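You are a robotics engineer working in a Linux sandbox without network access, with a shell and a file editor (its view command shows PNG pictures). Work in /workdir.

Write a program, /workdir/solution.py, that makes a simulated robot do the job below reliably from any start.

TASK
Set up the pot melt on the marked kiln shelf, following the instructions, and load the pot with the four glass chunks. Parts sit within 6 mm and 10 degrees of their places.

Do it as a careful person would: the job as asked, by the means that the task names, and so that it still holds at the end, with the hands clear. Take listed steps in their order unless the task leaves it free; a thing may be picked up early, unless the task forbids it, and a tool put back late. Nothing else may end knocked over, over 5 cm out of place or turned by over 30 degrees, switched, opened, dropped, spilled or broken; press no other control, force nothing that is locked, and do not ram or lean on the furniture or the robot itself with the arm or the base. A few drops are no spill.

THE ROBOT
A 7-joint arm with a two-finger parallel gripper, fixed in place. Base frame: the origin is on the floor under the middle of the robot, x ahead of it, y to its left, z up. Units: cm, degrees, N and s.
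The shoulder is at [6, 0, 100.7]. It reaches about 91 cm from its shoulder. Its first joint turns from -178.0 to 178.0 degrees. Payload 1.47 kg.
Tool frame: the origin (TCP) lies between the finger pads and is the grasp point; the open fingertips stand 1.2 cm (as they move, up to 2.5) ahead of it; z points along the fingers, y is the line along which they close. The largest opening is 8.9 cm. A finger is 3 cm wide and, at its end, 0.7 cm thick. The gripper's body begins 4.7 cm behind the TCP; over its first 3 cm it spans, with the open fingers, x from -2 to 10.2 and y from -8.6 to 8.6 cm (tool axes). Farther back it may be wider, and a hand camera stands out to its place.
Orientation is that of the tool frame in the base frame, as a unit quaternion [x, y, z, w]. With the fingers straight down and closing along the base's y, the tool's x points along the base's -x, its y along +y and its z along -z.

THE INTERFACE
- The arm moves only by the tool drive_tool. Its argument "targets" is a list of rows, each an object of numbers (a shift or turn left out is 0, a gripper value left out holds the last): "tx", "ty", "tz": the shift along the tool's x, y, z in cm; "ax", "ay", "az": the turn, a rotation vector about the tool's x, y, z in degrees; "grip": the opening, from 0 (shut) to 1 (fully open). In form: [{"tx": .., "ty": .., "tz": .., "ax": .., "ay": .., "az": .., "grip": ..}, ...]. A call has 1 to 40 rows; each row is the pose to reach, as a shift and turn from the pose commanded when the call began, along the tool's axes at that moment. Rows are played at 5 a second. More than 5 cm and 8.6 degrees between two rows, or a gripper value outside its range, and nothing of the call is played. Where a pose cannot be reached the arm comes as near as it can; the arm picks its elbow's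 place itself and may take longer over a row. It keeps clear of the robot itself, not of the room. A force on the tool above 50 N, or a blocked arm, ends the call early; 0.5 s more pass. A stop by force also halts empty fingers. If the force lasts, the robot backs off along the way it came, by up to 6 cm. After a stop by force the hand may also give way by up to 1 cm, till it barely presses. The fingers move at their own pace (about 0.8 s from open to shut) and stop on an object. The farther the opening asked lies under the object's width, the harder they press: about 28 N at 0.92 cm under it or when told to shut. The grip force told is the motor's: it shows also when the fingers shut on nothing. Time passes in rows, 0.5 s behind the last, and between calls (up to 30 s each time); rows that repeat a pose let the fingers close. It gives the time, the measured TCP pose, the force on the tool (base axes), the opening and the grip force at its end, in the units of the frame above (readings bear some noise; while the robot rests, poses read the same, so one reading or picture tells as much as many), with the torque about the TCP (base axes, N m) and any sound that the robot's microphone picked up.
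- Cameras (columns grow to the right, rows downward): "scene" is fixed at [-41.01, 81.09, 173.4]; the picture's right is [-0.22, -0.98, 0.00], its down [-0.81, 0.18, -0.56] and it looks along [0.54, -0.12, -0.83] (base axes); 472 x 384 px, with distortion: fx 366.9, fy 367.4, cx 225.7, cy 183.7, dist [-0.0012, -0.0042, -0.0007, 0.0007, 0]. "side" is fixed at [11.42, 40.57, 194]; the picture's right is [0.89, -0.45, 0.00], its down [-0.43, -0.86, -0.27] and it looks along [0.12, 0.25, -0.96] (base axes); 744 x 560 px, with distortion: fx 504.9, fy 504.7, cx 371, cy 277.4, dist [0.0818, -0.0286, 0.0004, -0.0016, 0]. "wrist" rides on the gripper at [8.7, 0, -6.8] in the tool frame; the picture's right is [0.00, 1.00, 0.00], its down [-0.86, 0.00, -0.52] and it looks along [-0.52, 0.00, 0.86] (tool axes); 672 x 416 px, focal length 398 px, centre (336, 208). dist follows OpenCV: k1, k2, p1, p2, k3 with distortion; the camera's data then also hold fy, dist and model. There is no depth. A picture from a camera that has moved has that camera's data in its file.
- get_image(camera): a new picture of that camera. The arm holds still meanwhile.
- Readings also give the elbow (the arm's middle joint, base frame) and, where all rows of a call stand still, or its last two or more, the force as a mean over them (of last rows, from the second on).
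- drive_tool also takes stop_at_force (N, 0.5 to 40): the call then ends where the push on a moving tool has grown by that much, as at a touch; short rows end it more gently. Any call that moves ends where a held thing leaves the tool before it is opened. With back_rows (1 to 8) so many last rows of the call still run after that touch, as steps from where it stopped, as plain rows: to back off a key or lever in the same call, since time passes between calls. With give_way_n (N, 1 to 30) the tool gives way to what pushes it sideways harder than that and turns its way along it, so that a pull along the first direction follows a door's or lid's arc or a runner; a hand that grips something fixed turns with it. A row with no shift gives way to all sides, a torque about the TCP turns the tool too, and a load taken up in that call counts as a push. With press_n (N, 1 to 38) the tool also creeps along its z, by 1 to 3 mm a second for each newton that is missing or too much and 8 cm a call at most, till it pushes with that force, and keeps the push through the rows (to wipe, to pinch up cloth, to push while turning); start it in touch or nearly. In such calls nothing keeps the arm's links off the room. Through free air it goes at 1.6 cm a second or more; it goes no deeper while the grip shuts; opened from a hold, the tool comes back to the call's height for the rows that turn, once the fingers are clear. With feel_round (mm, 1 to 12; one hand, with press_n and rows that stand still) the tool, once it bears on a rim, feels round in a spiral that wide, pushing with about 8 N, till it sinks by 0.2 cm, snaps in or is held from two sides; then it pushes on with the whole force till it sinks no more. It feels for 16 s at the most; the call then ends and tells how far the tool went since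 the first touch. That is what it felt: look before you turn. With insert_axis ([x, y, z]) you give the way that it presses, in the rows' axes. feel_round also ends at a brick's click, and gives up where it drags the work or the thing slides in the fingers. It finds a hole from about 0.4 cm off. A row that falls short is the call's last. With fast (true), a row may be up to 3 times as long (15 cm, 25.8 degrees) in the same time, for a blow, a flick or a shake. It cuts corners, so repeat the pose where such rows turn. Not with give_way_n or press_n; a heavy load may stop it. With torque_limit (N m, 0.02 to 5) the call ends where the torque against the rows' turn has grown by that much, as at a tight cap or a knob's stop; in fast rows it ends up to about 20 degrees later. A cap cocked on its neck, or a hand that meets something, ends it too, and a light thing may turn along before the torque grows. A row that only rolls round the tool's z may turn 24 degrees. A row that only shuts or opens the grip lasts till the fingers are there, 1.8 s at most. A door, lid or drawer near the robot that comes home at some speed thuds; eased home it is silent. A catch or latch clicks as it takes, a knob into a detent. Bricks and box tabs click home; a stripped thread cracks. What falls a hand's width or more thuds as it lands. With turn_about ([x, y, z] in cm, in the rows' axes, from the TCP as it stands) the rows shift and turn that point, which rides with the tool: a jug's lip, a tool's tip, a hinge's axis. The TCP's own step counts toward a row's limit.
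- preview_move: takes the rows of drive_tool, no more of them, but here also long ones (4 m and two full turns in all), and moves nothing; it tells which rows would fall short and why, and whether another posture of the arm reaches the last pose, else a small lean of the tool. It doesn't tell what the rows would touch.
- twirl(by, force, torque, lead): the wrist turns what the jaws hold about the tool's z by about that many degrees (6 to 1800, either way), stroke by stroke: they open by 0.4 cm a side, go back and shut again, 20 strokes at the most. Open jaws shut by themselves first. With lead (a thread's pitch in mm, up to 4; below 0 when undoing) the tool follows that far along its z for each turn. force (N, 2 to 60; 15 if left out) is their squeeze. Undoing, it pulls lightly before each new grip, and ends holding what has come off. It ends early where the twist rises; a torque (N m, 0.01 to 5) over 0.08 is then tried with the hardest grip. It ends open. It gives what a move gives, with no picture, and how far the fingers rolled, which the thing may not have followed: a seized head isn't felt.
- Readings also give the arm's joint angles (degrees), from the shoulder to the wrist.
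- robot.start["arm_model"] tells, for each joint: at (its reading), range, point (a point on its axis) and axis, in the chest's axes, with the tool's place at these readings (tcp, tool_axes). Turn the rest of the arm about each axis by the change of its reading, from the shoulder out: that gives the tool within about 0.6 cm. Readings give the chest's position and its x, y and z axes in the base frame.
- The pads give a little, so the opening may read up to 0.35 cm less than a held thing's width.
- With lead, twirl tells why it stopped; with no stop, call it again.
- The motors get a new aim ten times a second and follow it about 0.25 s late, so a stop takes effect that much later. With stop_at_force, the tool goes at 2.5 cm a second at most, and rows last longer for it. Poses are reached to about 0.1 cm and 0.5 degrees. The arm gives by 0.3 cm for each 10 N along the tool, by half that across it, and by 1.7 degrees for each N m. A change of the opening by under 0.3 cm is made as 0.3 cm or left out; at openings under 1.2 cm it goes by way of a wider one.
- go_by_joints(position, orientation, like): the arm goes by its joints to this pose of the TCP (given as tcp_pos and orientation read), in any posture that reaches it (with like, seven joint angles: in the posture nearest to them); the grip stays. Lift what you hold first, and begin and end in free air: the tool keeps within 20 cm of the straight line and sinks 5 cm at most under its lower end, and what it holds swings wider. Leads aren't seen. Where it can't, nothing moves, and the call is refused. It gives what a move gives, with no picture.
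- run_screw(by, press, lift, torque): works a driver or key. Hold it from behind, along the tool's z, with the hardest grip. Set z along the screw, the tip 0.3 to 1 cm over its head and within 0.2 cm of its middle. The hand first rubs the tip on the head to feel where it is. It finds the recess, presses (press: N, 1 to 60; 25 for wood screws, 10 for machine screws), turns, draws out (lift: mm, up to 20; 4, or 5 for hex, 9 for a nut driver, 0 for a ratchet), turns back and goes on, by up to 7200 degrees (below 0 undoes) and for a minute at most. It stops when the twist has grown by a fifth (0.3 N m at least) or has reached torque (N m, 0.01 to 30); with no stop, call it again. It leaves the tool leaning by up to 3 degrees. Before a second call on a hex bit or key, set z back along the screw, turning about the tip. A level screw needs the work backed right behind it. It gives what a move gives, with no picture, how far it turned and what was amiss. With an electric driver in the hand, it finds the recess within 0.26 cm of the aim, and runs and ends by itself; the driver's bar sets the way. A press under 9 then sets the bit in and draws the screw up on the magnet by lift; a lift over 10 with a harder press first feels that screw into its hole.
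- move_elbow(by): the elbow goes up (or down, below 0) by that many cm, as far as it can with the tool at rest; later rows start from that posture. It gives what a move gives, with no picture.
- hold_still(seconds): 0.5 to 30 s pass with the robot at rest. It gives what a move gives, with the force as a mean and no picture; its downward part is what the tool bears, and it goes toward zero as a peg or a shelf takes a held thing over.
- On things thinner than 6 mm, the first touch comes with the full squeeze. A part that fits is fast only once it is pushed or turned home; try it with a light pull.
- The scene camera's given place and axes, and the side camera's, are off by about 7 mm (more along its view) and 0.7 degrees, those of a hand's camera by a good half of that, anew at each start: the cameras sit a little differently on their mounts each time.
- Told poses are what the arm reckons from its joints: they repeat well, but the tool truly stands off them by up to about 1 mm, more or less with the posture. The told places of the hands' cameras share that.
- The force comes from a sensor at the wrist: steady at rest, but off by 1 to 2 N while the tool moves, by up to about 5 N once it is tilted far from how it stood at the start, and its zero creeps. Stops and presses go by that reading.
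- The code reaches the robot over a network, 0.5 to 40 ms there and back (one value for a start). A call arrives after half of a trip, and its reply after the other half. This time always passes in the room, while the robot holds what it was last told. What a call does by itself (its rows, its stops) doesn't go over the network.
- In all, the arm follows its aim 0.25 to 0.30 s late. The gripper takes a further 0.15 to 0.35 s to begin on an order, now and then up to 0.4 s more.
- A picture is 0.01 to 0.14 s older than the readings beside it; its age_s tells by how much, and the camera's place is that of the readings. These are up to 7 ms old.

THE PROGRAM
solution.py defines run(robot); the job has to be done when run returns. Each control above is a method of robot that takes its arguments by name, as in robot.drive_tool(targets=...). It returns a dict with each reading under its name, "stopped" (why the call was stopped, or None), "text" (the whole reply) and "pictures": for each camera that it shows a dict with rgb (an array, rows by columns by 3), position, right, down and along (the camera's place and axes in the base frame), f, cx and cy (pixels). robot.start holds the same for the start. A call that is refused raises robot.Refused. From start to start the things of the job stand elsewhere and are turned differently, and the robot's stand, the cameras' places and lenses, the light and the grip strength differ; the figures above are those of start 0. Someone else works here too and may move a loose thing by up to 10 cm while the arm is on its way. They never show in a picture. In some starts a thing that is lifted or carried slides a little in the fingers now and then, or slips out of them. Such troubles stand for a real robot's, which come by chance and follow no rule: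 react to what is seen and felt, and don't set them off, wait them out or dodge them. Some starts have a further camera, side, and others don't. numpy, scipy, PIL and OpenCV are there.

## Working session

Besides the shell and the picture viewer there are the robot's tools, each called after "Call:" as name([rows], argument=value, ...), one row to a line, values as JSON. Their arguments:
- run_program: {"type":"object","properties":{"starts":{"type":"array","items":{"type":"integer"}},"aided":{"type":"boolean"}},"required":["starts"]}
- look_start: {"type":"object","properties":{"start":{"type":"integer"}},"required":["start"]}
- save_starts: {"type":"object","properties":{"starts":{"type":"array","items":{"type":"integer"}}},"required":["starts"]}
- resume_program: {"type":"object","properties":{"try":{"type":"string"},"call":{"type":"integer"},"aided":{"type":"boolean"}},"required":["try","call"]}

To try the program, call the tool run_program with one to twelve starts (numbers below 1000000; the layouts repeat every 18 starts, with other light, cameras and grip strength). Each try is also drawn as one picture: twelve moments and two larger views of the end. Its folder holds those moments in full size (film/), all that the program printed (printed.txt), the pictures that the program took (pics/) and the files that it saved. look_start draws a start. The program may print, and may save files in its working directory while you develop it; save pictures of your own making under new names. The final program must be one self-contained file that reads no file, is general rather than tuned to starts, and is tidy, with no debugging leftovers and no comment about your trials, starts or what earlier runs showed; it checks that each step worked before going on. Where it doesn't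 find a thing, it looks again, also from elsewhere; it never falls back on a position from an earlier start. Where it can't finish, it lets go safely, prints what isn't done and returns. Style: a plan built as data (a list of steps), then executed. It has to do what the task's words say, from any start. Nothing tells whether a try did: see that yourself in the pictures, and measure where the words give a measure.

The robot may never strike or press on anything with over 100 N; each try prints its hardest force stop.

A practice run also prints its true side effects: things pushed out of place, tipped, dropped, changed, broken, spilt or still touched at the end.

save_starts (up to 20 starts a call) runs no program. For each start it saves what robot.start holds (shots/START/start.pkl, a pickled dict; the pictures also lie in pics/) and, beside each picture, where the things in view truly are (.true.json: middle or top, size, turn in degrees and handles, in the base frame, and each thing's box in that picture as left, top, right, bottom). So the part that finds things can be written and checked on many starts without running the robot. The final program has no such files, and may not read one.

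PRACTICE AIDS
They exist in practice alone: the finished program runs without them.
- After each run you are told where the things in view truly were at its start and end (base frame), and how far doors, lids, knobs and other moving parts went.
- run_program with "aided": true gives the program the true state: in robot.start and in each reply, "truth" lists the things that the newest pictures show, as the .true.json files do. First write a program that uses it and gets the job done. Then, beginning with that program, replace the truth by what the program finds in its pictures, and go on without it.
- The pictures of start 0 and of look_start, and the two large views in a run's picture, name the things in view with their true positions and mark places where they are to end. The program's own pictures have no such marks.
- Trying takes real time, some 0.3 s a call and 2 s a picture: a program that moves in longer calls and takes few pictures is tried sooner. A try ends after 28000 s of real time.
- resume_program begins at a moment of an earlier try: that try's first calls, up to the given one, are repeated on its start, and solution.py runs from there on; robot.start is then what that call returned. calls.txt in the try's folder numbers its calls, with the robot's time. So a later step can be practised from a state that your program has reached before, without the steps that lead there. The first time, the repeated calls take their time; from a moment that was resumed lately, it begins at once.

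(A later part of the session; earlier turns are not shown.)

```bash
cd /workdir && cat src/e_grasp.py
```

```text
# ---------------------------------------------------------------------------------------------
# Choosing how to take a part
# ---------------------------------------------------------------------------------------------

LEANS = (0, 8, 16, 24, 32, -8)
HAND_TIPS = np.vstack([apply(CAMERA, box((-1.4, 1.4), (-1.4, 1.4), (0,))), box((0,), (-7, 7), (-5,)),
                       box((-6,), (0,), (-8,))])


@dataclass
class Grasp:
    part: Part
    held: np.ndarray   # the part's pose in the tool frame
    opening: float     # of the jaws on their way down to it
    cost: float
    target: np.ndarray = None  # the pose that the part is to get
    origin: np.ndarray = None  # the pose from which it was taken
    slid: float = 0.0          # how far it has sunk in the fingers

    @property
    def tool(self):
        return self.part.pose @ inv(self.held)


def pinch(tip, direction, lean, floor, width, slope=0.0):
    """The tool with its fingertips at this point, or just high enough to keep off the floor."""
    tool = spin(direction) @ FLIP @ pose(turn=(slope, 0, 0)) @ pose(turn=(0, lean, 0))
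    tool = shifted(tool, tip - fingertip(width) * tool[:3, 2])
    lowest = apply(tool, fingers(width).corners)[:, 2].min()
    return shifted(tool, max(0.0, floor + 0.25 - lowest) * UP)


def grasps_of(part):
    """The ways to take the part, each with what speaks against it in itself."""
    shape, width, foot = part.kind.shape, part.kind.width, part.pose[:3, 3]
    for lean in LEANS:
        cost, along = 0.03 * abs(lean) + 0.5 * (lean < 0), np.tan(np.radians(lean))
        if shape in (RING, POT):
            radius, height, slope = (5.1, 0, 0) if shape is RING else (4.25, 2.7, 9.5)
            for around, side in product(range(0, 360, 15), SIDES):
                direction = around + 90 * side
                tip = foot + radius * heading(around) + height * UP
                tool = pinch(tip, direction, lean, foot[2] + 0.1, width, side * slope)
                yield Grasp(part, inv(tool) @ part.pose, 3.0, 2 * cost)
            continue
        offsets = {BAR: (0, 1.5, -1.5, 3, -3), POST: (0,), CHUNK: (0, 0.4, -0.4)}[shape]
        for turn, offset in product((0, 180) if shape is BAR else (0, 90, 180, 270), offsets):
            direction = bearing(part.pose[:3, 0]) + turn
            tip = foot + (offset + along) * heading(direction) + (2.5 * UP if shape is POST else 0)
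            for play, higher, worry in ((2.0, 0, 0.0), (1.1, 0, 1.0), (0.8, 0.22, 2.5)):
                tool = pinch(tip, direction, lean, foot[2] + higher, width)
                yield Grasp(part, inv(tool) @ part.pose, width + play,
                            cost * (1 if shape is POST else 2) + worry + 0.4 * abs(offset))


def alike(kind, frame):
    """The poses in which the part looks as it does in this one."""
    return [frame @ spin(a) for a in np.arange(0, 360, kind.period or 15)]


class Room:
    """Tells how good a pose of the hand is, with these things about."""

    def __init__(self, scene, *without):
        self.level = scene.level
        clouds = [apply(frame, shape.cloud) for shape, frame in scene.bodies(*without)]
        self.points = np.vstack([cloud - drop * UP for cloud in clouds for drop in (0, 1.2, 3)])
        self.points = self.points[self.points[:, 2] > self.level + 0.3]
        self.points = self.points[np.unique(np.round(self.points / 0.3), axis=0, return_index=True)[1]]
        known = [apply(frame, shape.corners)[:, :2] for shape, frame in scene.bodies() if shape is not SOCKET]
        self.border = ConvexHull(np.vstack(known + [SHOULDER[:2]])).equations

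    def clearance(self, tool, opening):
        """The least gap between the hand and the things, here and straight above."""
        lowest = apply(tool, hand(opening).corners)[:, 2].min()
        seen = apply(inv(tool), self.points[self.points[:, 2] > lowest - 0.22])
        seen = seen[(np.abs(seen - (2, 0, -13)) < (12, 12, 19)).all(1)]
        return hand(opening).distance(seen).min(initial=9.0)

    def strain(self, tool):
        """What speaks against the pose, for the arm and for what may stand outside the known part."""
        spare = min(spare_reach(tool), spare_reach(shifted(tool, 9 * UP)))
        roll, tips = abs(roll_of(tool)), apply(tool, HAND_TIPS)
        if spare < 0.3 or roll > 160 or tips[:, 2].min() < self.level + 1.5:
            return np.inf
        overhang = (tips[:, :2] @ self.border[:, :2].T + self.border[:, 2]).max()
        return (0.5 * max(0, 3.5 - spare) ** 2 + (max(0, roll - 95) / 25) ** 2 + roll / 300
                + 0.1 * max(0, overhang - 2))

    def fits(self, shape, frame):
        """Whether a part can be lowered into this pose past the things that stand higher than its foot."""
        lowest = apply(frame, shape.corners)[:, 2].min()
        seen = apply(inv(frame), self.points[self.points[:, 2] > lowest + 0.3])
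        return shape.distance(seen[norm(seen - shape.middle, axis=1) < shape.radius + 1]).min(initial=9.0) > 0.12

    def cost(self, tool, opening):
        clearance = self.clearance(tool, opening)
        return np.inf if clearance < 0.15 else 5 * max(0, 1.0 - clearance) ** 2 + 0.15 * max(0, 3 - clearance)


def release_opening(kind):
    return kind.width + {CHUNK: 0.5, POST: 0.9, BAR: 1.2}.get(kind.shape, 1.8)


def best_target(room, kind, held, targets):
    """The cheapest of these poses to put the held part in, and its cost."""
    best = np.inf, None
    for strain, target in sorted(((room.strain(t @ inv(held)) + extra, t) for t, extra in targets),
                                 key=lambda entry: entry[0]):
        if strain >= best[0]:
            break
        if kind.shape is CHUNK and not room.fits(CHUNK, target):
            continue
        cost = strain + room.cost(target @ inv(held), release_opening(kind))
        if cost < best[0]:
            best = cost, target
    return best


def plan_grasps(scene, part, targets, count=6):
    """The best ways to take the part and bring it into one of these poses, the very best first."""
    room, good = Room(scene, part), []
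    for bound, grasp in sorted(((g.cost + room.strain(g.tool), g) for g in grasps_of(part)), key=lambda e: e[0]):
        limit = good[count - 1].cost if len(good) >= count else np.inf
        if bound >= limit:
            break
        grasp.cost = bound + room.cost(grasp.tool, grasp.opening)
        if grasp.cost < limit:
            cost, grasp.target = best_target(room, part.kind, grasp.held, targets)
            grasp.cost += cost
            if grasp.cost < limit:
                good = sorted(good + [grasp], key=lambda g: g.cost)
    return good[:count]
```

```bash
cd /workdir && cat src/f_job.py; cat dev/hooks.py dev/build.sh dev/lib.py dev/show.py dev/t_plan.py
```

```text
# ---------------------------------------------------------------------------------------------
# The job
# ---------------------------------------------------------------------------------------------

@dataclass(frozen=True)
class Step:
    """One part to put in its place, which is given in the shelf's frame."""
    words: str
    kind: str
    place: tuple


BAR_LEVEL = SHELF_TOP + NOTCH_FLOOR
POT_LEVEL = BAR_LEVEL + BAR_SIDE - POT_FOOT
CHUNK_LEVEL = POT_LEVEL + POT_FLOOR
SLOT = 1.35

PLAN = [
    Step("the ring on the circle", "ring", (0, 0, SHELF_TOP)),
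    Step("a post on the far left square", "post", (-POST_X, POST_Y, SHELF_TOP)),
    Step("a post on the far right square", "post", (POST_X, POST_Y, SHELF_TOP)),
    Step("a post on the near left square", "post", (-POST_X, -POST_Y, SHELF_TOP)),
    Step("a post on the near right square", "post", (POST_X, -POST_Y, SHELF_TOP)),
    Step("a bar in the far notches", "bar", (0, POST_Y, BAR_LEVEL)),
    Step("a bar in the near notches", "bar", (0, -POST_Y, BAR_LEVEL)),
    Step("the pot on the bars", "pot", (0, 0, POT_LEVEL)),
    Step("the yellow chunk in the pot", "yellow chunk", (-SLOT, -SLOT, CHUNK_LEVEL)),
    Step("the green chunk in the pot", "green chunk", (SLOT, -SLOT, CHUNK_LEVEL)),
    Step("the white chunk in the pot", "white chunk", (-SLOT, SLOT, CHUNK_LEVEL)),
    Step("the blue chunk in the pot", "blue chunk", (SLOT, SLOT, CHUNK_LEVEL)),
]

ATTEMPTS = 4


def nearest_alike(kind, frame, to):
    if not kind.period:
        return shifted(spin(bearing(to[:3, 0])), frame[:3, 3])
    return min(alike(kind, frame), key=lambda f: gap(f, to)[1])


class Job:
    def __init__(self, robot):
        self.arm = Arm(robot)
        self.scene = Scene(self.arm)
        self.grasp = None  # set while the jaws are shut on a part

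    # Where things belong

    def placed(self, name):
        return [part for part in self.scene.of_kind(KINDS[name]) if part.step]

    def supports(self, step):
        """The parts that this step's part will rest on."""
        if step.kind == "bar":
            return [post for post in self.placed("post") if post.step.place[1] == step.place[1]]
        return self.placed("bar") if step.kind == "pot" else self.placed("pot") if "chunk" in step.kind else []

    def place_of(self, step):
        """The step's place, moved to suit the parts that it rests on."""
        frame = self.scene.shelf @ pose(step.place)
        if step.kind == "bar":
            left, right = (post.pose[:3, 3] for post in sorted(self.supports(step), key=lambda p: p.step.place))
            return pose((left + right) / 2 * (1, 1, 0) + frame[2, 3] * UP, (0, 0, bearing(right - left)))
        if step.kind == "pot":
            across = np.mean([apply(inv(frame), bar.middle)[1] for bar in self.supports(step)])
            return frame @ pose((0, across, 0))
        if "chunk" in step.kind:
            return shifted(frame, (self.supports(step)[0].pose - self.scene.shelf)[:3, 3] * (1, 1, 0))
        return frame

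    def targets(self, step, thorough=False):
        """The poses in which the step's part may be let go, each with what speaks against it."""
        kind, place = KINDS[step.kind], self.place_of(step)
        if kind.shape is not CHUNK:
            return [(frame, 0.0) for frame in alike(kind, place)]
        inward = (self.supports(step)[0].pose - place)[:3, 3] * (1, 1, 0)
        axis = np.cross(UP, inward) / norm(inward)
        heights = np.arange(0.3, 4.6, 0.3) if thorough else (1.0, 1.8, 2.8, 4.0)
        return [(pose(place[:3, 3] + share * inward + height * UP, tilt * axis) @ spin(bearing(frame[:3, 0])),
                 1.5 * height + 0.03 * tilt + 8 * share)
                for frame, height, tilt, share in product(alike(kind, place), heights, (0, 8),
                                                          (0, 0.15, 0.5) if thorough else (0,))]

    # Moving about

    def travel(self, goal, opening=None):
        """Goes up, across over everything, and down to the goal."""
        arm, scene = self.arm, self.scene
        load = [self.grasp.part] if self.grasp else []
        points = np.vstack([hand(max(arm.opening, opening or 0)).corners]
                           + [apply(self.grasp.held, part.kind.shape.cloud) for part in load])
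        sockets, skyline = scene.of_kind(KILN_SOCKET), scene.skyline(*load)
        for z in np.arange(scene.level + 5, scene.level + 30):
            ends = [shifted(p, max(0, z - p[2, 3]) * UP) for p in (arm.pose, goal)]
            swept = np.vstack([apply(p, points) for p in way(*ends, np.linspace(0, 1, 20))])
            if swept[:, 2].min() > skyline + 1.5 and all(
                    SOCKET.distance(apply(inv(s.pose), swept)).min() > 2 for s in sockets):
                break
        arm.rise(ends[0][2, 3])
        arm.reach(ends[1], opening)
        if ends[1][2, 3] > goal[2, 3] + 0.1:
            arm.reach(goal, pace=2.5)

    # Taking a part

    def choose(self, step):
        """Looks at a part for this step, and gives the best way to take it that the arm can follow."""
        scene, kind = self.scene, KINDS[step.kind]

        def options():
            found = [grasp for part in scene.of_kind(kind) if part.step is None
                     for grasp in plan_grasps(scene, part, self.targets(step))]
            if not found:
                raise Mishap(f"there is no way to take a {kind.name}")
            return sorted(found, key=lambda grasp: grasp.cost)

        if len(scene.of_kind(kind)) < kind.count:
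            scene.survey()
        scene.refresh(options()[0].part.middle)
        self.arm.raise_elbow()
        for grasp in options():
            stations = [shifted(p, up * UP) for p in (grasp.tool, grasp.target @ inv(grasp.held)) for up in (9, 0, 9)]
            if self.arm.can_pass(stations):
                return grasp
        raise Mishap(f"the {kind.name} is out of reach")

    def aim_at(self, grasp):
        """Measures the part again from here; it must be about where the grasp was planned for."""
        part, before, view = grasp.part, grasp.part.pose, self.arm.look()
        if self.scene.confirm(part, [view]) is False:
            self.arm.rise(self.scene.skyline() + 8)
            self.scene.find_again(part, [view])
            raise Mishap(f"the {part.kind.name} is not where it was")
        distance, angle = gap(before, part.pose)
        if distance > 0.8 or angle > 10:
            raise Mishap(f"the {part.kind.name} has shifted")

    def take(self, grasp):
        arm, part = self.arm, grasp.part
        above = part.kind.shape.size[2] * 0.4 + 4.5
        self.travel(shifted(grasp.tool, above * UP), grasp.opening)
        self.aim_at(grasp)
        arm.reach(shifted(grasp.tool, (above - 1.5) * UP))
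        if arm.feel(grasp.tool, 0.4, 6):
            raise Mishap(f"the fingers touched something on the way down to the {part.kind.name}")
        self.aim_at(grasp)
        if gap(arm.pose, grasp.tool)[0] > 0.12 or gap(arm.pose, grasp.tool)[1] > 1.0:
            arm.feel(grasp.tool, 0.2, 6)
        arm.grip(0)
        if abs(arm.opening - part.kind.width) > min(0.5, 0.6 * part.kind.width):
            arm.grip(grasp.opening)
            raise Mishap(f"the jaws did not shut on the {part.kind.name}")
        grasp.held[2, 3] -= apply(inv(grasp.tool), arm.pose[:3, 3])[2]
        grasp.origin, self.grasp = part.pose, grasp
        arm.move(shifted(arm.pose, 3 * UP), pace=1.0)
        self.measure_held()

    def holding(self):
        return self.arm.opening > 0.5 * self.grasp.part.kind.width

    def measure_held(self):
        """Finds how the part now sits in the fingers, and gives the picture."""
        grasp, part = self.grasp, self.grasp.part
        if not self.holding():
            raise Mishap(f"the {part.kind.name} has slipped out")
        view = self.arm.look()
        last = view.tool @ grasp.held
        part.pose, part.score = in_fingers(view, part.kind, last, self.scene.bodies(part))
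        if part.score < 0.25:
            raise Mishap(f"it can't be seen how the {part.kind.name} sits in the fingers")
        grasp.held = inv(view.tool) @ part.pose
        grasp.slid += apply(last - part.pose, part.kind.shape.middle)[2]
        return view

    # Putting it down

    def put(self, step):
        arm, scene, grasp = self.arm, self.scene, self.grasp
        part, kind = grasp.part, grasp.part.kind

        def goal(above=0.0):
            return shifted(grasp.target @ inv(grasp.held), above * UP)

        def aim(thorough=False):
            if kind.shape is CHUNK:
                targets = [t for t in self.targets(step, True) if not thorough or gap(t[0], grasp.target)[1] < 45]
                grasp.target = best_target(Room(scene, part), kind, grasp.held, targets)[1]
                if grasp.target is None:
                    raise Mishap("there is no room in the pot")
            else:
                grasp.target = nearest_alike(kind, self.place_of(step), grasp.target)

        aim()
        self.travel(goal({CHUNK: 5.0, RING: 4.0, POST: 4.0}.get(kind.shape, 3.0)))
        view = self.measure_held()
        for support in self.supports(step):
            scene.confirm(support, [view])
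        aim(True)
        if kind.shape is CHUNK:
            arm.reach(goal(4.0))
            arm.feel(goal(), 0.4, 4)
        else:
            clear = 1.3 if kind.shape in (BAR, POT) else 0.8
            arm.reach(goal(clear), pace=1.0)
            self.measure_held()
            arm.settle(goal(clear))
            arm.feel(shifted(arm.pose, -(clear + 0.7) * UP), 0.15, 3)
            if not self.holding():
                raise Mishap(f"the {kind.name} has slipped out")
            if arm.pose[2, 3] > goal(0.5)[2, 3]:
                raise Mishap(f"the {kind.name} met something above its place")
        part.pose = arm.pose @ grasp.held
        self.release()
        self.check(part, step)

    def release(self):
        kind, self.grasp = self.grasp.part.kind, None
        self.arm.grip(release_opening(kind))
        self.arm.move(shifted(self.arm.pose, 7 * UP), pace=1.5)

    def check(self, part, step):
        """Measures the part in its place."""
        kind, place = part.kind, self.place_of(step)
        self.arm.grip(6.5)
        view = self.arm.look()
        part.pose = nearest_alike(kind, place, part.pose)
        if kind.shape is CHUNK:
            middles = likely_middles(view, kind, part.middle[2], self.supports(step)[0].middle, 3)
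            frames = sweep(view, kind, middles, turns_of(kind), self.scene.bodies(part), 1)
            part.pose = frames[0] if frames else part.pose
        if not self.scene.confirm(part, [view]):
            raise Mishap(f"the {kind.name} is not seen in its place")
        distance, angle = gap(part.pose, nearest_alike(kind, self.scene.shelf @ pose(step.place), part.pose))
        if kind.shape is not CHUNK and (distance > 0.35 or angle > 4):
            raise Mishap(f"the {kind.name} sits {distance:.1f} cm and {angle:.0f} degrees off")
        part.step = step

    # The whole

    def set_back(self):
        """Puts the held part down where it was taken from."""
        arm, grasp = self.arm, self.grasp
        goal = grasp.origin @ inv(grasp.held)
        if norm((goal - arm.pose)[:2, 3]) > 1:
            self.travel(shifted(goal, 3 * UP))
        arm.feel(shifted(goal, -2 * UP), 0.2, 3)
        grasp.part.pose = grasp.origin
        self.release()

    def recover(self):
        """Leaves the hand empty and clear after a mishap."""
        arm, scene = self.arm, self.scene
        if self.grasp and self.holding():
            self.set_back()
        lost, self.grasp = self.grasp, None
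        arm.rise(scene.skyline(lost and lost.part) + 8)
        if lost:
            lost.part.pose = arm.pose @ lost.held
            scene.find_again(lost.part, [])

    def carry_out(self, step):
        for _ in range(ATTEMPTS):
            try:
                self.take(self.choose(step))
                self.put(step)
                return True
            except Mishap as mishap:
                print(f"Putting {step.words}: {mishap}.")
                self.recover()
        return False


def run(robot):
    job = Job(robot)
    job.scene.find_shelf()
    job.scene.survey(job.scene.calibrate())
    for step in PLAN:
        if not job.carry_out(step):
            return


# ---- development hooks ----
import pickle as _pk, time as _tm
_LOG, _T = [], {'truth': [], 'now': 0, 'n': 0}
def _p(*a):
    line = '[%.0f] ' % _T['now'] + ' '.join(str(x) for x in a)
    open('trace.txt', 'a').write(line + '\n')
def _f(m): return '(%.2f %.2f %.2f y%.1f t%.1f)' % (*m[:3, 3], bearing(m[:3, 0]), angle_between(m[:3, 2], UP))
def _err(part):
    key = part.kind.name.split()[0]
    T = [t for t in _T['truth'] if key in t['name'].split() and ('chunk' in t['name']) == ('chunk' in part.kind.name) and 'centre' in t]
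    if not T: return '?'
    t = min(T, key=lambda t: norm(part.middle - t['centre']))
    return 'err %s a%.0f tilt%s' % (np.round(part.middle - t['centre'], 2), wrap(bearing(part.pose[:3, 0]) - t['yaw'], part.kind.period or 1e-3), t.get('tilt'))
_read0 = Arm._read
def _read(self, reply):
    _T['now'] = reply['time_s']; r = _read0(self, reply); _T['n'] += 1
    if r and 'left the tool' in r: _p('   SLIP at', np.round(self.pose[:3, 3], 1))
    elif r: _p('   stopped:', r[:90] if 'as much as was asked' not in r else 'touch', reply['ft_force'])
    if 'sound' in reply['text'] or 'thud' in reply['text']: _p('   SOUND', {k: v for k, v in reply.items() if 'sound' in k or 'heard' in k})
    return r
Arm._read = _read
def _look(self):
    r = self.robot.get_image(camera="wrist"); pic = r["pictures"]["wrist"]; _T['truth'] = r.get('truth', [])
    v = View(pic, self.opening, self.optics); v.no = len(_LOG)
    sc = _T['job'].scene
    _LOG.append(dict(pic={k: x for k, x in pic.items() if k != 'rgb'}, png=cv2.imencode('.png', np.asarray(pic['rgb']))[1], opening=self.opening, truth=_T['truth'], t=_T['now'], mount=self.optics.mount, colour=self.optics.bench_colour,
                     shelf=sc.shelf, parts=[(p.kind.name, p.pose.copy(), p.step and p.step.words) for p in sc.parts], joints=self.joints, held=_T['job'].grasp and (_T['job'].grasp.part.kind.name, _T['job'].grasp.held.copy())))
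    return v
Arm.look = _look
def _wrap(cls, name, after):
    f0 = getattr(cls, name)
    def f(self, *a, **k):
        try: r = f0(self, *a, **k)
        except Mishap as e:
            _p('  !!', name, e); raise
        after(self, r, *a); return r
    setattr(cls, name, f)
_init0 = Job.__init__
def _init(self, robot): _T['job'] = self; _init0(self, robot)
Job.__init__ = _init
_wrap(Scene, 'calibrate', lambda s, r: _p('shelf', _f(s.shelf), np.round(s.arm.optics.mount[:3, 3], 2), np.round(turn_of(s.arm.optics.mount), 2), 'pics', len(_LOG)))
_wrap(Scene, 'survey', lambda s, r, *a: _p('survey pics', len(_LOG), ' '.join('%s %.2f/%d' % (p.kind.name[:4], p.score, p.sightings) for p in s.parts)))
_wrap(Scene, 'find_again', lambda s, r, p, v: _p('  find_again', p.kind.name, _f(p.pose), '->', _f(s.parts[-1].pose), s.parts[-1].kind.name, 'pic', len(_LOG) - 1))
_wrap(Job, 'choose', lambda s, g, st: _p(st.words, 'cost %.1f open %.1f tilt %.0f roll %.0f/%.0f spare %.1f/%.1f' % (g.cost, g.opening, angle_between(g.tool[:3, 2], -UP), roll_of(g.tool), roll_of(g.target @ inv(g.held)), spare_reach(g.tool), spare_reach(g.target @ inv(g.held)))))
_wrap(Job, 'aim_at', lambda s, r, g: _p('  aim pic', len(_LOG) - 1, _f(g.part.pose), _err(g.part), 'q', np.round(s.arm.joints).astype(int)))
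_wrap(Job, 'measure_held', lambda s, r: _p('  held pic', len(_LOG) - 1, 'sc %.2f' % s.grasp.part.score, np.round(s.grasp.held[:3, 3], 2), _f(s.grasp.part.pose), _err(s.grasp.part), 'open', s.arm.opening))
_rel0 = Job.release
def _rel(self):
    g = self.grasp; _p('  release', np.round((self.arm.pose @ g.held - g.target)[:3, 3], 2), 'a %.1f' % gap(self.arm.pose @ g.held, g.target)[1], 'z %.2f' % (g.part.pose[2, 3] - self.scene.level), 'q', np.round(self.arm.joints).astype(int)); _rel0(self)
Job.release = _rel
_wrap(Job, 'check', lambda s, r, p, st: _p('  check pic', len(_LOG) - 1, _f(inv(s.scene.shelf) @ p.pose), _err(p)))
_run0 = run
def run(robot):
    t0 = _tm.process_time()
    try: _run0(robot)
    finally:
        _pk.dump(_LOG, open('log.pkl', 'wb')); print('time', _T['now'], 'calls', _T['n'], 'pics', len(_LOG), 'cpu %.0f' % (_tm.process_time() - t0))
#!/bin/sh
cd /workdir; cat src/*.py > solution.py; [ "$1" = final ] || cat dev/hooks.py >> solution.py; python3 -c "import ast;ast.parse(open('solution.py').read())"; wc -l solution.py
import sys, pickle, glob, time
src=''.join(open(f).read() for f in sorted(glob.glob('/workdir/src/*.py')))
exec(compile(src,'/tmp/all.py','exec')); open('/tmp/all.py','w').write(src)
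np.set_printoptions(suppress=True,linewidth=200,precision=3)
def kind_of(name):
    for k in KINDS:
        if k.split()[0] in name.split() and ('chunk' in k)==('chunk' in name): return KINDS[k]
def overlay(view,bodies,k=1.0,gamma=0.8,crop=None):
    s=view.signal; g=s[...,0]+(s[...,2]-s[...,1])/4.5
    rgb=np.dstack([g+s[...,1]/1.5,g,g-s[...,2]/1.5]).clip(0,255)
    im=cv2.resize((255*(rgb/255)**gamma).astype(np.uint8),None,fx=k,fy=k,interpolation=cv2.INTER_CUBIC)
    for i,(shape,frame) in enumerate(bodies):
        e=view.edges_of(shape,frame,bodies[:i]+bodies[i+1:]) 
        for u in view.project(apply(frame,e[:,:3])): cv2.circle(im,tuple(np.round(((u+.5)*k-.5)*8).astype(int)),7,(0,255,0),-1,cv2.LINE_AA,3)
    return im
def save(tiles,cols,f='/tmp/a.png'):
    tiles=list(tiles)
    while len(tiles)%cols: tiles.append(tiles[0]*0)
    cv2.imwrite(f,np.vstack([np.hstack(tiles[i:i+cols]) for i in range(0,len(tiles),cols)])[...,::-1])
def load(run):
    if not run.startswith('/'): run=sorted(glob.glob(f'/workdir/runs/*{run}'))[-1]
    return pickle.load(open(run+'/log.pkl','rb'))
def view_of(L,i,mount=None):
    e=L[i]; op=Optics(); op.mount=L[-1]['mount'] if mount is None else mount; op.bench_colour=L[-1]['colour']
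    return View(dict(e['pic'],rgb=cv2.imdecode(e['png'],-1)),e['opening'],op)
def bodies_of(e):
    K=dict(KINDS,socket=KILN_SOCKET)
    return ([(SHELF,e['shelf'])] if e['shelf'] is not None else [])+[(K[n].shape,p) for n,p,s in e['parts']]
from lib import *
# show.py run cols scale idx... ; overlay uses the belief at the NEXT picture when idx has a +
L=load(sys.argv[1]); tiles=[]
for a in sys.argv[4:]:
    i=int(a.rstrip('+n')); e=L[min(i+1,len(L)-1)] if a.endswith('+') else L[i]
    im=overlay(view_of(L,i),[] if a.endswith('n') else bodies_of(e),float(sys.argv[3])); cv2.putText(im,'%s t=%.0f'%(a,L[i]['t']),(5,18),0,.6,(255,255,0),2); tiles.append(im)
save(tiles,int(sys.argv[2]))
from lib import *
class S(Scene):
    pass
PLUG={0:None}
def scene_of(i):
    T=pickle.load(open(f'/workdir/shots/{i}/T.pkl','rb'))
    sc=Scene(None); sh=[t for t in T if 'shelf' in t['name']][0]
    sc.adopt_shelf(pose((*sh['centre'][:2],68.5),(0,0,sh['yaw'])))
    for t in T:
        if 'plug' in t['name']: sc.parts.append(Part(KILN_SOCKET,pose((*t['centre'][:2],68.5),(0,0,-45))))
        k=kind_of(t['name'])
        if k: sc.parts.append(Part(k,pose((*t['centre'][:2],68.5),(0,0,t['yaw']))))
    return sc
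def lean_of(t): return angle_between(t[:3,2],-UP)*np.sign(t[2,0])
if __name__=='__main__':
  for i in map(int,sys.argv[1:]) if sys.argv[1:] else range(18):
    sc=scene_of(i); out=[]; t0=time.time()
    for st in PLAN[:8]:
        k=KINDS[st.kind]; tg=[(t,0) for t in alike(k,sc.shelf@pose(st.place))]
        gs=sorted((g for p in sc.of_kind(k) if p.step is None for g in plan_grasps(sc,p,tg,1)),key=lambda g:g.cost)
        if not gs: out.append(st.kind+' NONE'); continue
        g=gs[0]; pt=g.target@inv(g.held)
        out.append('%s c%.1f l%.0f r%.0f/%.0f s%.0f/%.0f'%(st.kind,g.cost,lean_of(g.tool),roll_of(g.tool),roll_of(pt),spare_reach(g.tool),spare_reach(pt)))
        g.part.pose=g.target; g.part.step=st
    print(i,'%.0fs'%(time.time()-t0),' | '.join(out))
```

```bash
cd /workdir && cat runs/010_start7/trace.txt | cut -c1-200 | tail -75; cat runs/010_start7/printed.txt
```

```text
[166]   held pic 27 sc 0.74 [-0.02  0.    5.01] (27.90 57.20 71.57 y120.5 t0.4) err [ 0.18 -0.01  0.01] a0 tilt0 open 2.6
[173]   held pic 28 sc 0.74 [-0.03  0.    5.03] (58.95 38.08 73.96 y141.1 t0.0) err [ 0.15 -0.12 -0.  ] a0 tilt1 open 2.6
[175]   held pic 29 sc 0.77 [-0.03 -0.    5.04] (59.04 38.01 70.70 y140.6 t0.5) err [ 0.12 -0.1  -0.06] a-0 tilt0 open 2.6
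[178]    stopped: touch [0.0, 0.1, 0.2]
[178]   release [ 0.05  0.02 -0.01] a 0.1 z 1.39 q [ 41  52  -8  77   8  52 -19]
[184]   check pic 30 (7.29 2.96 1.40 y-179.9 t0.0) err [ 0.16 -0.08 -0.02] a-0 tilt0
[191] a post on the near left square cost 0.6 open 4.6 tilt 0 roll 14/-3 spare 8.0/15.2
[194]   aim pic 32 (14.25 63.83 68.54 y158.4 t0.0) err [ 0.15  0.03 -0.02] a-1 tilt0 q [77 45  7 80 -6 55 17]
[199]   aim pic 33 (14.24 63.82 68.54 y158.8 t0.0) err [ 0.14  0.02 -0.02] a-0 tilt0 q [78 51  6 80 -7 49 18]
[202]   held pic 34 sc 0.73 [-0.01 -0.    4.98] (14.23 63.84 71.58 y158.2 t0.3) err [0.12 0.05 0.02] a0 tilt0 open 2.6
[209]   held pic 35 sc 0.71 [-0.01 -0.01  5.  ] (44.16 42.65 73.88 y141.0 t0.3) err [ 0.15 -0.05 -0.08] a-0 tilt0 open 2.6
[211]   held pic 36 sc 0.67 [-0.01 -0.01  5.01] (44.06 42.54 70.72 y141.0 t0.3) err [ 0.17 -0.07 -0.04] a-0 tilt1 open 2.6
[218]    stopped: touch [0.3, -0.1, 0.4]
[218]   release [0.   0.03 0.  ] a 0.3 z 1.40 q [ 49  37  -1 103   1  41  -3]
[224]   check pic 37 (-7.21 -2.84 1.40 y179.7 t0.0) err [ 0.16 -0.02 -0.02] a-0 tilt0
[230] a post on the near right square cost 0.7 open 4.6 tilt 0 roll 53/-17 spare 4.1/12.8
[233]   aim pic 39 (25.03 65.63 68.54 y110.9 t0.0) err [ 0.23  0.03 -0.02] a-0 tilt0 q [74 54 -1 64  1 62 53]
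[238]   aim pic 40 (24.98 65.60 68.54 y110.9 t0.0) err [ 0.18  0.   -0.02] a-0 tilt0 q [74 60 -1 64  1 56 53]
[242]   held pic 41 sc 0.75 [-0.02 -0.    4.98] (25.00 65.61 71.55 y110.5 t0.3) err [ 0.19 -0.   -0.01] a1 tilt0 open 2.6
[249]   held pic 42 sc 0.69 [-0.04  0.    5.24] (55.28 33.56 73.69 y141.1 t0.2) err [ 0.18 -0.05 -0.07] a0 tilt0 open 2.6
[251]   held pic 43 sc 0.68 [-0.05  0.    5.26] (55.37 33.45 70.75 y140.6 t0.3) err [ 0.16 -0.13 -0.01] a-0 tilt1 open 2.6
[258]    stopped: touch [0.1, -0.3, 0.4]
[258]   release [-0.03  0.07 -0.01] a 0.3 z 1.39 q [ 35  41   0  96   1  43 -17]
[264]   check pic 44 (7.17 -2.81 1.40 y179.4 t0.0) err [ 0.23 -0.08 -0.02] a-1 tilt0
[269] a bar in the far notches cost 1.2 open 3.2 tilt 0 roll -25/82 spare 11.8/8.9
[273]   aim pic 46 (63.11 23.72 68.54 y46.7 t0.0) err [ 0.21 -0.08  0.04] a-0 tilt0 q [ 25  41  -3  94   3  46 -26]
[277]   aim pic 47 (63.11 23.72 68.54 y46.7 t0.0) err [ 0.21 -0.08  0.04] a-0 tilt0 q [ 24  46  -3  94   3  40 -26]
[281]   held pic 48 sc 0.76 [1.5  0.   2.77] (63.16 23.69 71.51 y46.6 t0.4) err [ 0.15 -0.11  0.01] a-0 tilt0 open 1.21
[286]   held pic 49 sc 0.78 [1.5  0.   2.77] (53.37 42.57 77.24 y-39.1 t0.3) err [ 0.17 -0.03  0.24] a-0 tilt2 open 1.21
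[288]   held pic 50 sc 0.78 [1.5  0.   2.77] (53.53 42.55 75.46 y-39.1 t0.3) err [ 0.13 -0.04  0.16] a-0 tilt1 open 1.21
[296]    stopped: touch [-0.3, -0.2, 1.3]
[296]   release [0.05 0.03 0.31] a 0.3 z 5.91 q [ 56  47 -17  83  15  52  74]
[302]   check pic 51 (0.04 2.93 5.60 y0.1 t0.0) err [ 0.23 -0.02  0.04] a-0 tilt0
[308] a bar in the near notches cost 3.4 open 3.2 tilt 24 roll -12/82 spare 21.6/15.2
[311]   aim pic 53 (59.79 28.72 68.54 y39.9 t0.0) err [ 0.19 -0.08  0.04] a-0 tilt0 q [ 28  31   2 120  31   6 -41]
[315]   aim pic 54 (59.81 28.70 68.54 y39.9 t0.0) err [ 0.21 -0.1   0.04] a-0 tilt0 q [ 24  39   7 118  32   1 -43]
[319]   held pic 55 sc 0.79 [0.6 0.  3.8] (59.70 28.68 71.48 y40.0 t0.4) err [ 0.2  -0.12 -0.02] a-0 tilt0 open 1.21
[326]   held pic 56 sc 0.80 [0.6 0.  3.8] (49.85 38.07 77.18 y-39.0 t0.4) err [ 0.15 -0.04  0.08] a-0 tilt1 open 1.21
[328]   held pic 57 sc 0.83 [ 0.6 -0.   3.8] (49.76 38.17 75.44 y-39.1 t0.2) err [ 0.16 -0.02  0.04] a-0 tilt1 open 1.21
[336]    stopped: touch [-0.1, -0.2, -0.3]
[336]   release [ 0.02 -0.05  0.11] a 0.4 z 5.71 q [ 92  49 -48 103  15  42  83]
[342]   check pic 58 (-0.00 -2.81 5.60 y-0.1 t0.0) err [0.17 0.06 0.04] a-0 tilt0
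[347] the pot on the bars cost 0.2 open 3.0 tilt 9 roll -40/10 spare 7.7/9.9
[350]   aim pic 60 (72.96 21.00 68.54 y0.0 t0.0) err [ 0.16 -0.1   0.04] a-0 tilt0 q [ 39  48 -24  80  13  50 -44]
[355]   aim pic 61 (72.96 20.99 68.54 y0.1 t0.0) err [ 0.16 -0.11  0.04] a-0 tilt0 q [ 38  54 -21  80  14  43 -44]
[358]   held pic 62 sc 0.77 [-0.02  3.62  5.8 ] (72.82 21.15 71.55 y0.5 t0.1) err [ 0.13 -0.06  0.05] a-0 tilt0 open 0.83
[363]   held pic 63 sc 0.79 [-0.01  3.61  5.78] (51.79 40.43 77.60 y-24.2 t0.2) err [0.17 0.03 0.1 ] a0 tilt0 open 0.83
[365]   held pic 64 sc 0.81 [-0.01  3.6   5.78] (51.61 40.39 76.01 y-24.2 t0.2) err [ 0.2  -0.01  0.11] a-0 tilt0 open 0.83
[373]    stopped: touch [-0.2, 0.1, -1.6]
[373]   release [-0.05  0.03  0.1 ] a 0.1 z 6.30 q [ 70  44 -28  87  12  55   6]
[379]   check pic 65 (-0.01 0.07 6.20 y14.9 t0.0) err [ 0.18 -0.01  0.04] a-0 tilt0
[386] the yellow chunk in the pot cost 5.1 open 4.2 tilt 0 roll -0/-8 spare 27.5/9.4
[393]   aim pic 67 (45.15 20.52 68.54 y25.6 t0.0) err [0.15 0.02 0.02] a-4 tilt0 q [ 77  25 -48 132  34  35 -25]
[397]   aim pic 68 (45.19 20.46 68.54 y28.4 t0.0) err [ 0.19 -0.04  0.02] a-2 tilt0 q [ 70  33 -39 131  44  30 -30]
[402]   held pic 69 sc 0.30 [-0.42 -0.    2.71] (45.30 20.36 71.63 y28.3 t0.2) err [ 0.2  -0.04  0.1 ] a0 tilt0 open 2.19
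[408]   held pic 70 sc 0.70 [-0.43  0.    2.74] (49.70 40.11 81.79 y51.2 t8.1) err [0.14 0.03 0.16] a0 tilt8 open 2.19
[412]   release [ 0.05 -0.05 -0.03] a 0.3 z 8.27 q [ 68  48 -38  84  35  67 -30]
[418]   check pic 71 (-1.27 -1.37 7.40 y88.6 t0.0) err [ 0.09 -0.02  0.02] a-1 tilt0
[428] the green chunk in the pot cost 6.6 open 4.2 tilt 0 roll -29/80 spare 13.1/10.3
[436]   aim pic 73 (63.57 15.82 68.54 y42.7 t0.0) err [0.27 0.02 0.02] a-1 tilt0 q [ 13  38   2  98  -2  44 -28]
[440]   aim pic 74 (63.55 15.86 68.54 y40.9 t0.0) err [0.25 0.06 0.02] a-3 tilt0 q [ 14  44   2  97  -2  39 -26]
[444]   held pic 75 sc 0.64 [0.29 0.   2.46] (63.50 15.81 71.84 y40.8 t4.1) err [0.26 0.05 0.02] a-0 tilt2 open 2.19
[452]   held pic 76 sc 0.65 [0.29 0.01 2.3 ] (51.78 38.52 82.31 y-38.8 t7.9) err [ 0.27 -0.24 -0.23] a0 tilt9 open 2.16
[456]   release [-0.02 -0.02  0.02] a 0.5 z 8.92 q [51 40 -9 89 -6 56 86]
[463]   check pic 77 (1.25 -1.16 7.40 y85.3 t0.0) err [ 0.28 -0.06  0.02] a-1 tilt0
[471] the white chunk in the pot cost 7.6 open 4.2 tilt 0 roll 32/-8 spare 14.4/12.6
[479]   aim pic 79 (63.12 8.77 68.54 y67.2 t0.0) err [ 0.02 -0.03  0.12] a5 tilt0 q [ 28  38 -22 101  19  44  20]
[483]   aim pic 80 (63.20 8.66 68.54 y68.4 t0.0) err [ 0.1  -0.14  0.12] a6 tilt0 q [ 26  44 -19 100  21  39  18]
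[488]   held pic 81 sc 0.58 [-0.01  0.    2.79] (63.26 8.61 71.56 y68.5 t0.2) err [ 0.16 -0.09  0.03] a-2 tilt4 open 2.19
[495]   held pic 82 sc 0.59 [-0.04  0.01  2.81] (51.35 42.30 85.31 y140.6 t0.3) err [ 0.14 -0.1  -0.02] a-1 tilt4 open 2.19
[499]   release [-0.06 -0.02 -0.01] a 0.4 z 11.89 q [ 47  37  -5  88   4  55 -11]
[505]   !! check the white chunk is not seen in its place
[505]   !! choose there is no way to take a white chunk
[505]   !! choose there is no way to take a white chunk
[505]   !! choose there is no way to take a white chunk
Putting the white chunk in the pot: the white chunk is not seen in its place.
Putting the white chunk in the pot: there is no way to take a white chunk.
Putting the white chunk in the pot: there is no way to take a white chunk.
Putting the white chunk in the pot: there is no way to take a white chunk.
time 504.9 calls 213 pics 84 cpu 67
```

```bash
cd /workdir && cat runs/010_start8/trace.txt | cut -c1-200 | tail -32; cat runs/010_start8/printed.txt; ls runs/010_start8 runs
```

```text
[208]   aim pic 31 (18.43 55.48 68.52 y-28.7 t0.0) err [ 0.03 -0.02 -0.04] a0 tilt0 q [ 67  39  12 104 -12  38  24]
[212]   held pic 32 sc 0.73 [-0.03 -0.01  5.01] (18.49 55.47 71.53 y-28.3 t0.4) err [-0.03 -0.02 -0.03] a-0 tilt0 open 2.59
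[219]   held pic 33 sc 0.77 [-0.04 -0.01  5.24] (54.60 41.26 73.68 y-46.8 t0.3) err [ 0.    0.05 -0.08] a0 tilt0 open 2.59
[220]   held pic 34 sc 0.79 [-0.05 -0.01  5.25] (54.62 41.09 70.71 y-46.7 t0.2) err [ 0.02  0.   -0.05] a0 tilt0 open 2.59
[227]    stopped: touch [0.4, 0.6, 0.4]
[227]   release [-0.    0.07 -0.02] a 0.3 z 1.38 q [36 48  5 83 -5 49  0]
[234]   check pic 35 (7.17 2.99 1.40 y0.0 t0.0) err [ 0.04 -0.01 -0.04] a0 tilt0
[240] a post on the near left square cost 0.5 open 4.6 tilt 0 roll 45/11 spare 13.0/13.5
[243]   aim pic 37 (12.72 59.03 68.52 y128.6 t0.0) err [ 0.02  0.03 -0.04] a1 tilt0 q [ 66  37  20  97 -16  49  55]
[248]   aim pic 38 (12.69 58.97 68.52 y128.6 t0.0) err [-0.01 -0.03 -0.04] a1 tilt0 q [ 68  44  18  97 -18  42  56]
[251]   held pic 39 sc 0.79 [-0.01  0.    4.98] (12.71 59.03 71.56 y128.6 t0.3) err [ 0.01  0.02 -0.  ] a-0 tilt0 open 2.59
[253]    SLIP at [12.7 59.1 81.5]
[299] survey pics 56 pot 0.93/4 ring 0.84/4 post 0.76/2 post 0.79/2 post 0.79/2 bar 0.93/6 yell 0.81/2 gree 0.79/3 blue 0.78/3 whit 0.64/2 sock 0.69/4 bar 0.91/9
[299]   find_again post (12.66 59.11 77.80 y128.5 t0.3) -> (61.04 34.71 68.52 y52.0 t0.0) bar pic 55
[339] survey pics 70 pot 0.93/4 ring 0.84/4 post 0.76/2 post 0.79/2 post 0.79/2 bar 0.93/6 yell 0.81/2 gree 0.79/3 blue 0.78/3 whit 0.64/2 sock 0.69/4 bar 0.91/9
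[349] a post on the near left square cost 1.8 open 4.6 tilt 24 roll -24/101 spare 9.3/10.5
[351]   aim pic 71 (19.90 70.24 68.52 y102.1 t0.0) err [ 0.    0.04 -0.04] a0 tilt0 q [ 52  51  31  86 -24  28 -16]
[356]   aim pic 72 (19.93 70.25 68.52 y102.3 t0.0) err [ 0.03  0.05 -0.04] a0 tilt0 q [ 55  58  27  85 -26  22 -14]
[360]   held pic 73 sc 0.85 [-1.45  0.    4.69] (19.98 70.26 71.48 y102.1 t0.2) err [ 0.07 -0.04 -0.08] a0 tilt0 open 2.59
[370]   held pic 74 sc 0.87 [-1.42 -0.    4.65] (40.47 47.68 73.91 y-46.7 t0.3) err [-0.02  0.08 -0.15] a0 tilt0 open 2.59
[372]   held pic 75 sc 0.87 [-1.41 -0.    4.64] (40.64 47.70 70.81 y-46.7 t0.2) err [ 0.03  0.   -0.05] a0 tilt0 open 2.59
[379]    stopped: touch [1.7, 1.2, -0.2]
[379]   release [ 0.    0.02 -0.07] a 0.2 z 1.33 q [ 72  46 -13  89 -16  54 120]
[385]   check pic 76 (-7.13 -2.88 1.40 y0.1 t0.0) err [ 0.08 -0.01 -0.04] a0 tilt0
[423] survey pics 91 pot 0.93/4 ring 0.84/4 post 0.76/2 post 0.79/2 post 0.87/2 bar 0.93/6 yell 0.81/2 gree 0.79/3 blue 0.78/3 whit 0.64/2 sock 0.69/4 bar 0.91/9
[423]   !! choose there is no way to take a post
[462] survey pics 105 pot 0.93/4 ring 0.84/4 post 0.76/2 post 0.79/2 post 0.87/2 bar 0.93/6 yell 0.81/2 gree 0.79/3 blue 0.78/3 whit 0.64/2 sock 0.69/4 bar 0.91/9
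[462]   !! choose there is no way to take a post
[502] survey pics 119 pot 0.93/4 ring 0.84/4 post 0.76/2 post 0.79/2 post 0.87/2 bar 0.93/6 yell 0.81/2 gree 0.79/3 blue 0.78/3 whit 0.64/2 sock 0.69/4 bar 0.91/9
[502]   !! choose there is no way to take a post
[540] survey pics 133 pot 0.93/4 ring 0.84/4 post 0.76/2 post 0.79/2 post 0.87/2 bar 0.93/6 yell 0.81/2 gree 0.79/3 blue 0.78/3 whit 0.64/2 sock 0.69/4 bar 0.91/9
[540]   !! choose there is no way to take a post
Putting a post on the near left square: a move was stopped: stopped in row 4: the held thing left the tool; the commanded pose is now the measured one.
Putting a post on the near right square: there is no way to take a post.
Putting a post on the near right square: there is no way to take a post.
Putting a post on the near right square: there is no way to take a post.
Putting a post on the near right square: there is no way to take a post.
time 540.5 calls 190 pics 133 cpu 133
runs:
002_start10
003_start10
004_start2
005_start0
005_start1
005_start2
005_start3
005_start4
005_start5
006_start4
007_start1
008_start1
008_start2
008_start3
008_start4
009_start0
009_start1
009_start4
009_start5
009_start6
009_start7
010_start7
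010_start8

runs/010_start8:
calls.txt
film
film.png
log.pkl
pics
printed.txt
solution.py
trace.txt
```

```bash
cd /workdir/dev && python3 show.py 010_start7 2 1.1 71+ 77+ 82n 83n
```

```text
(no output)
```

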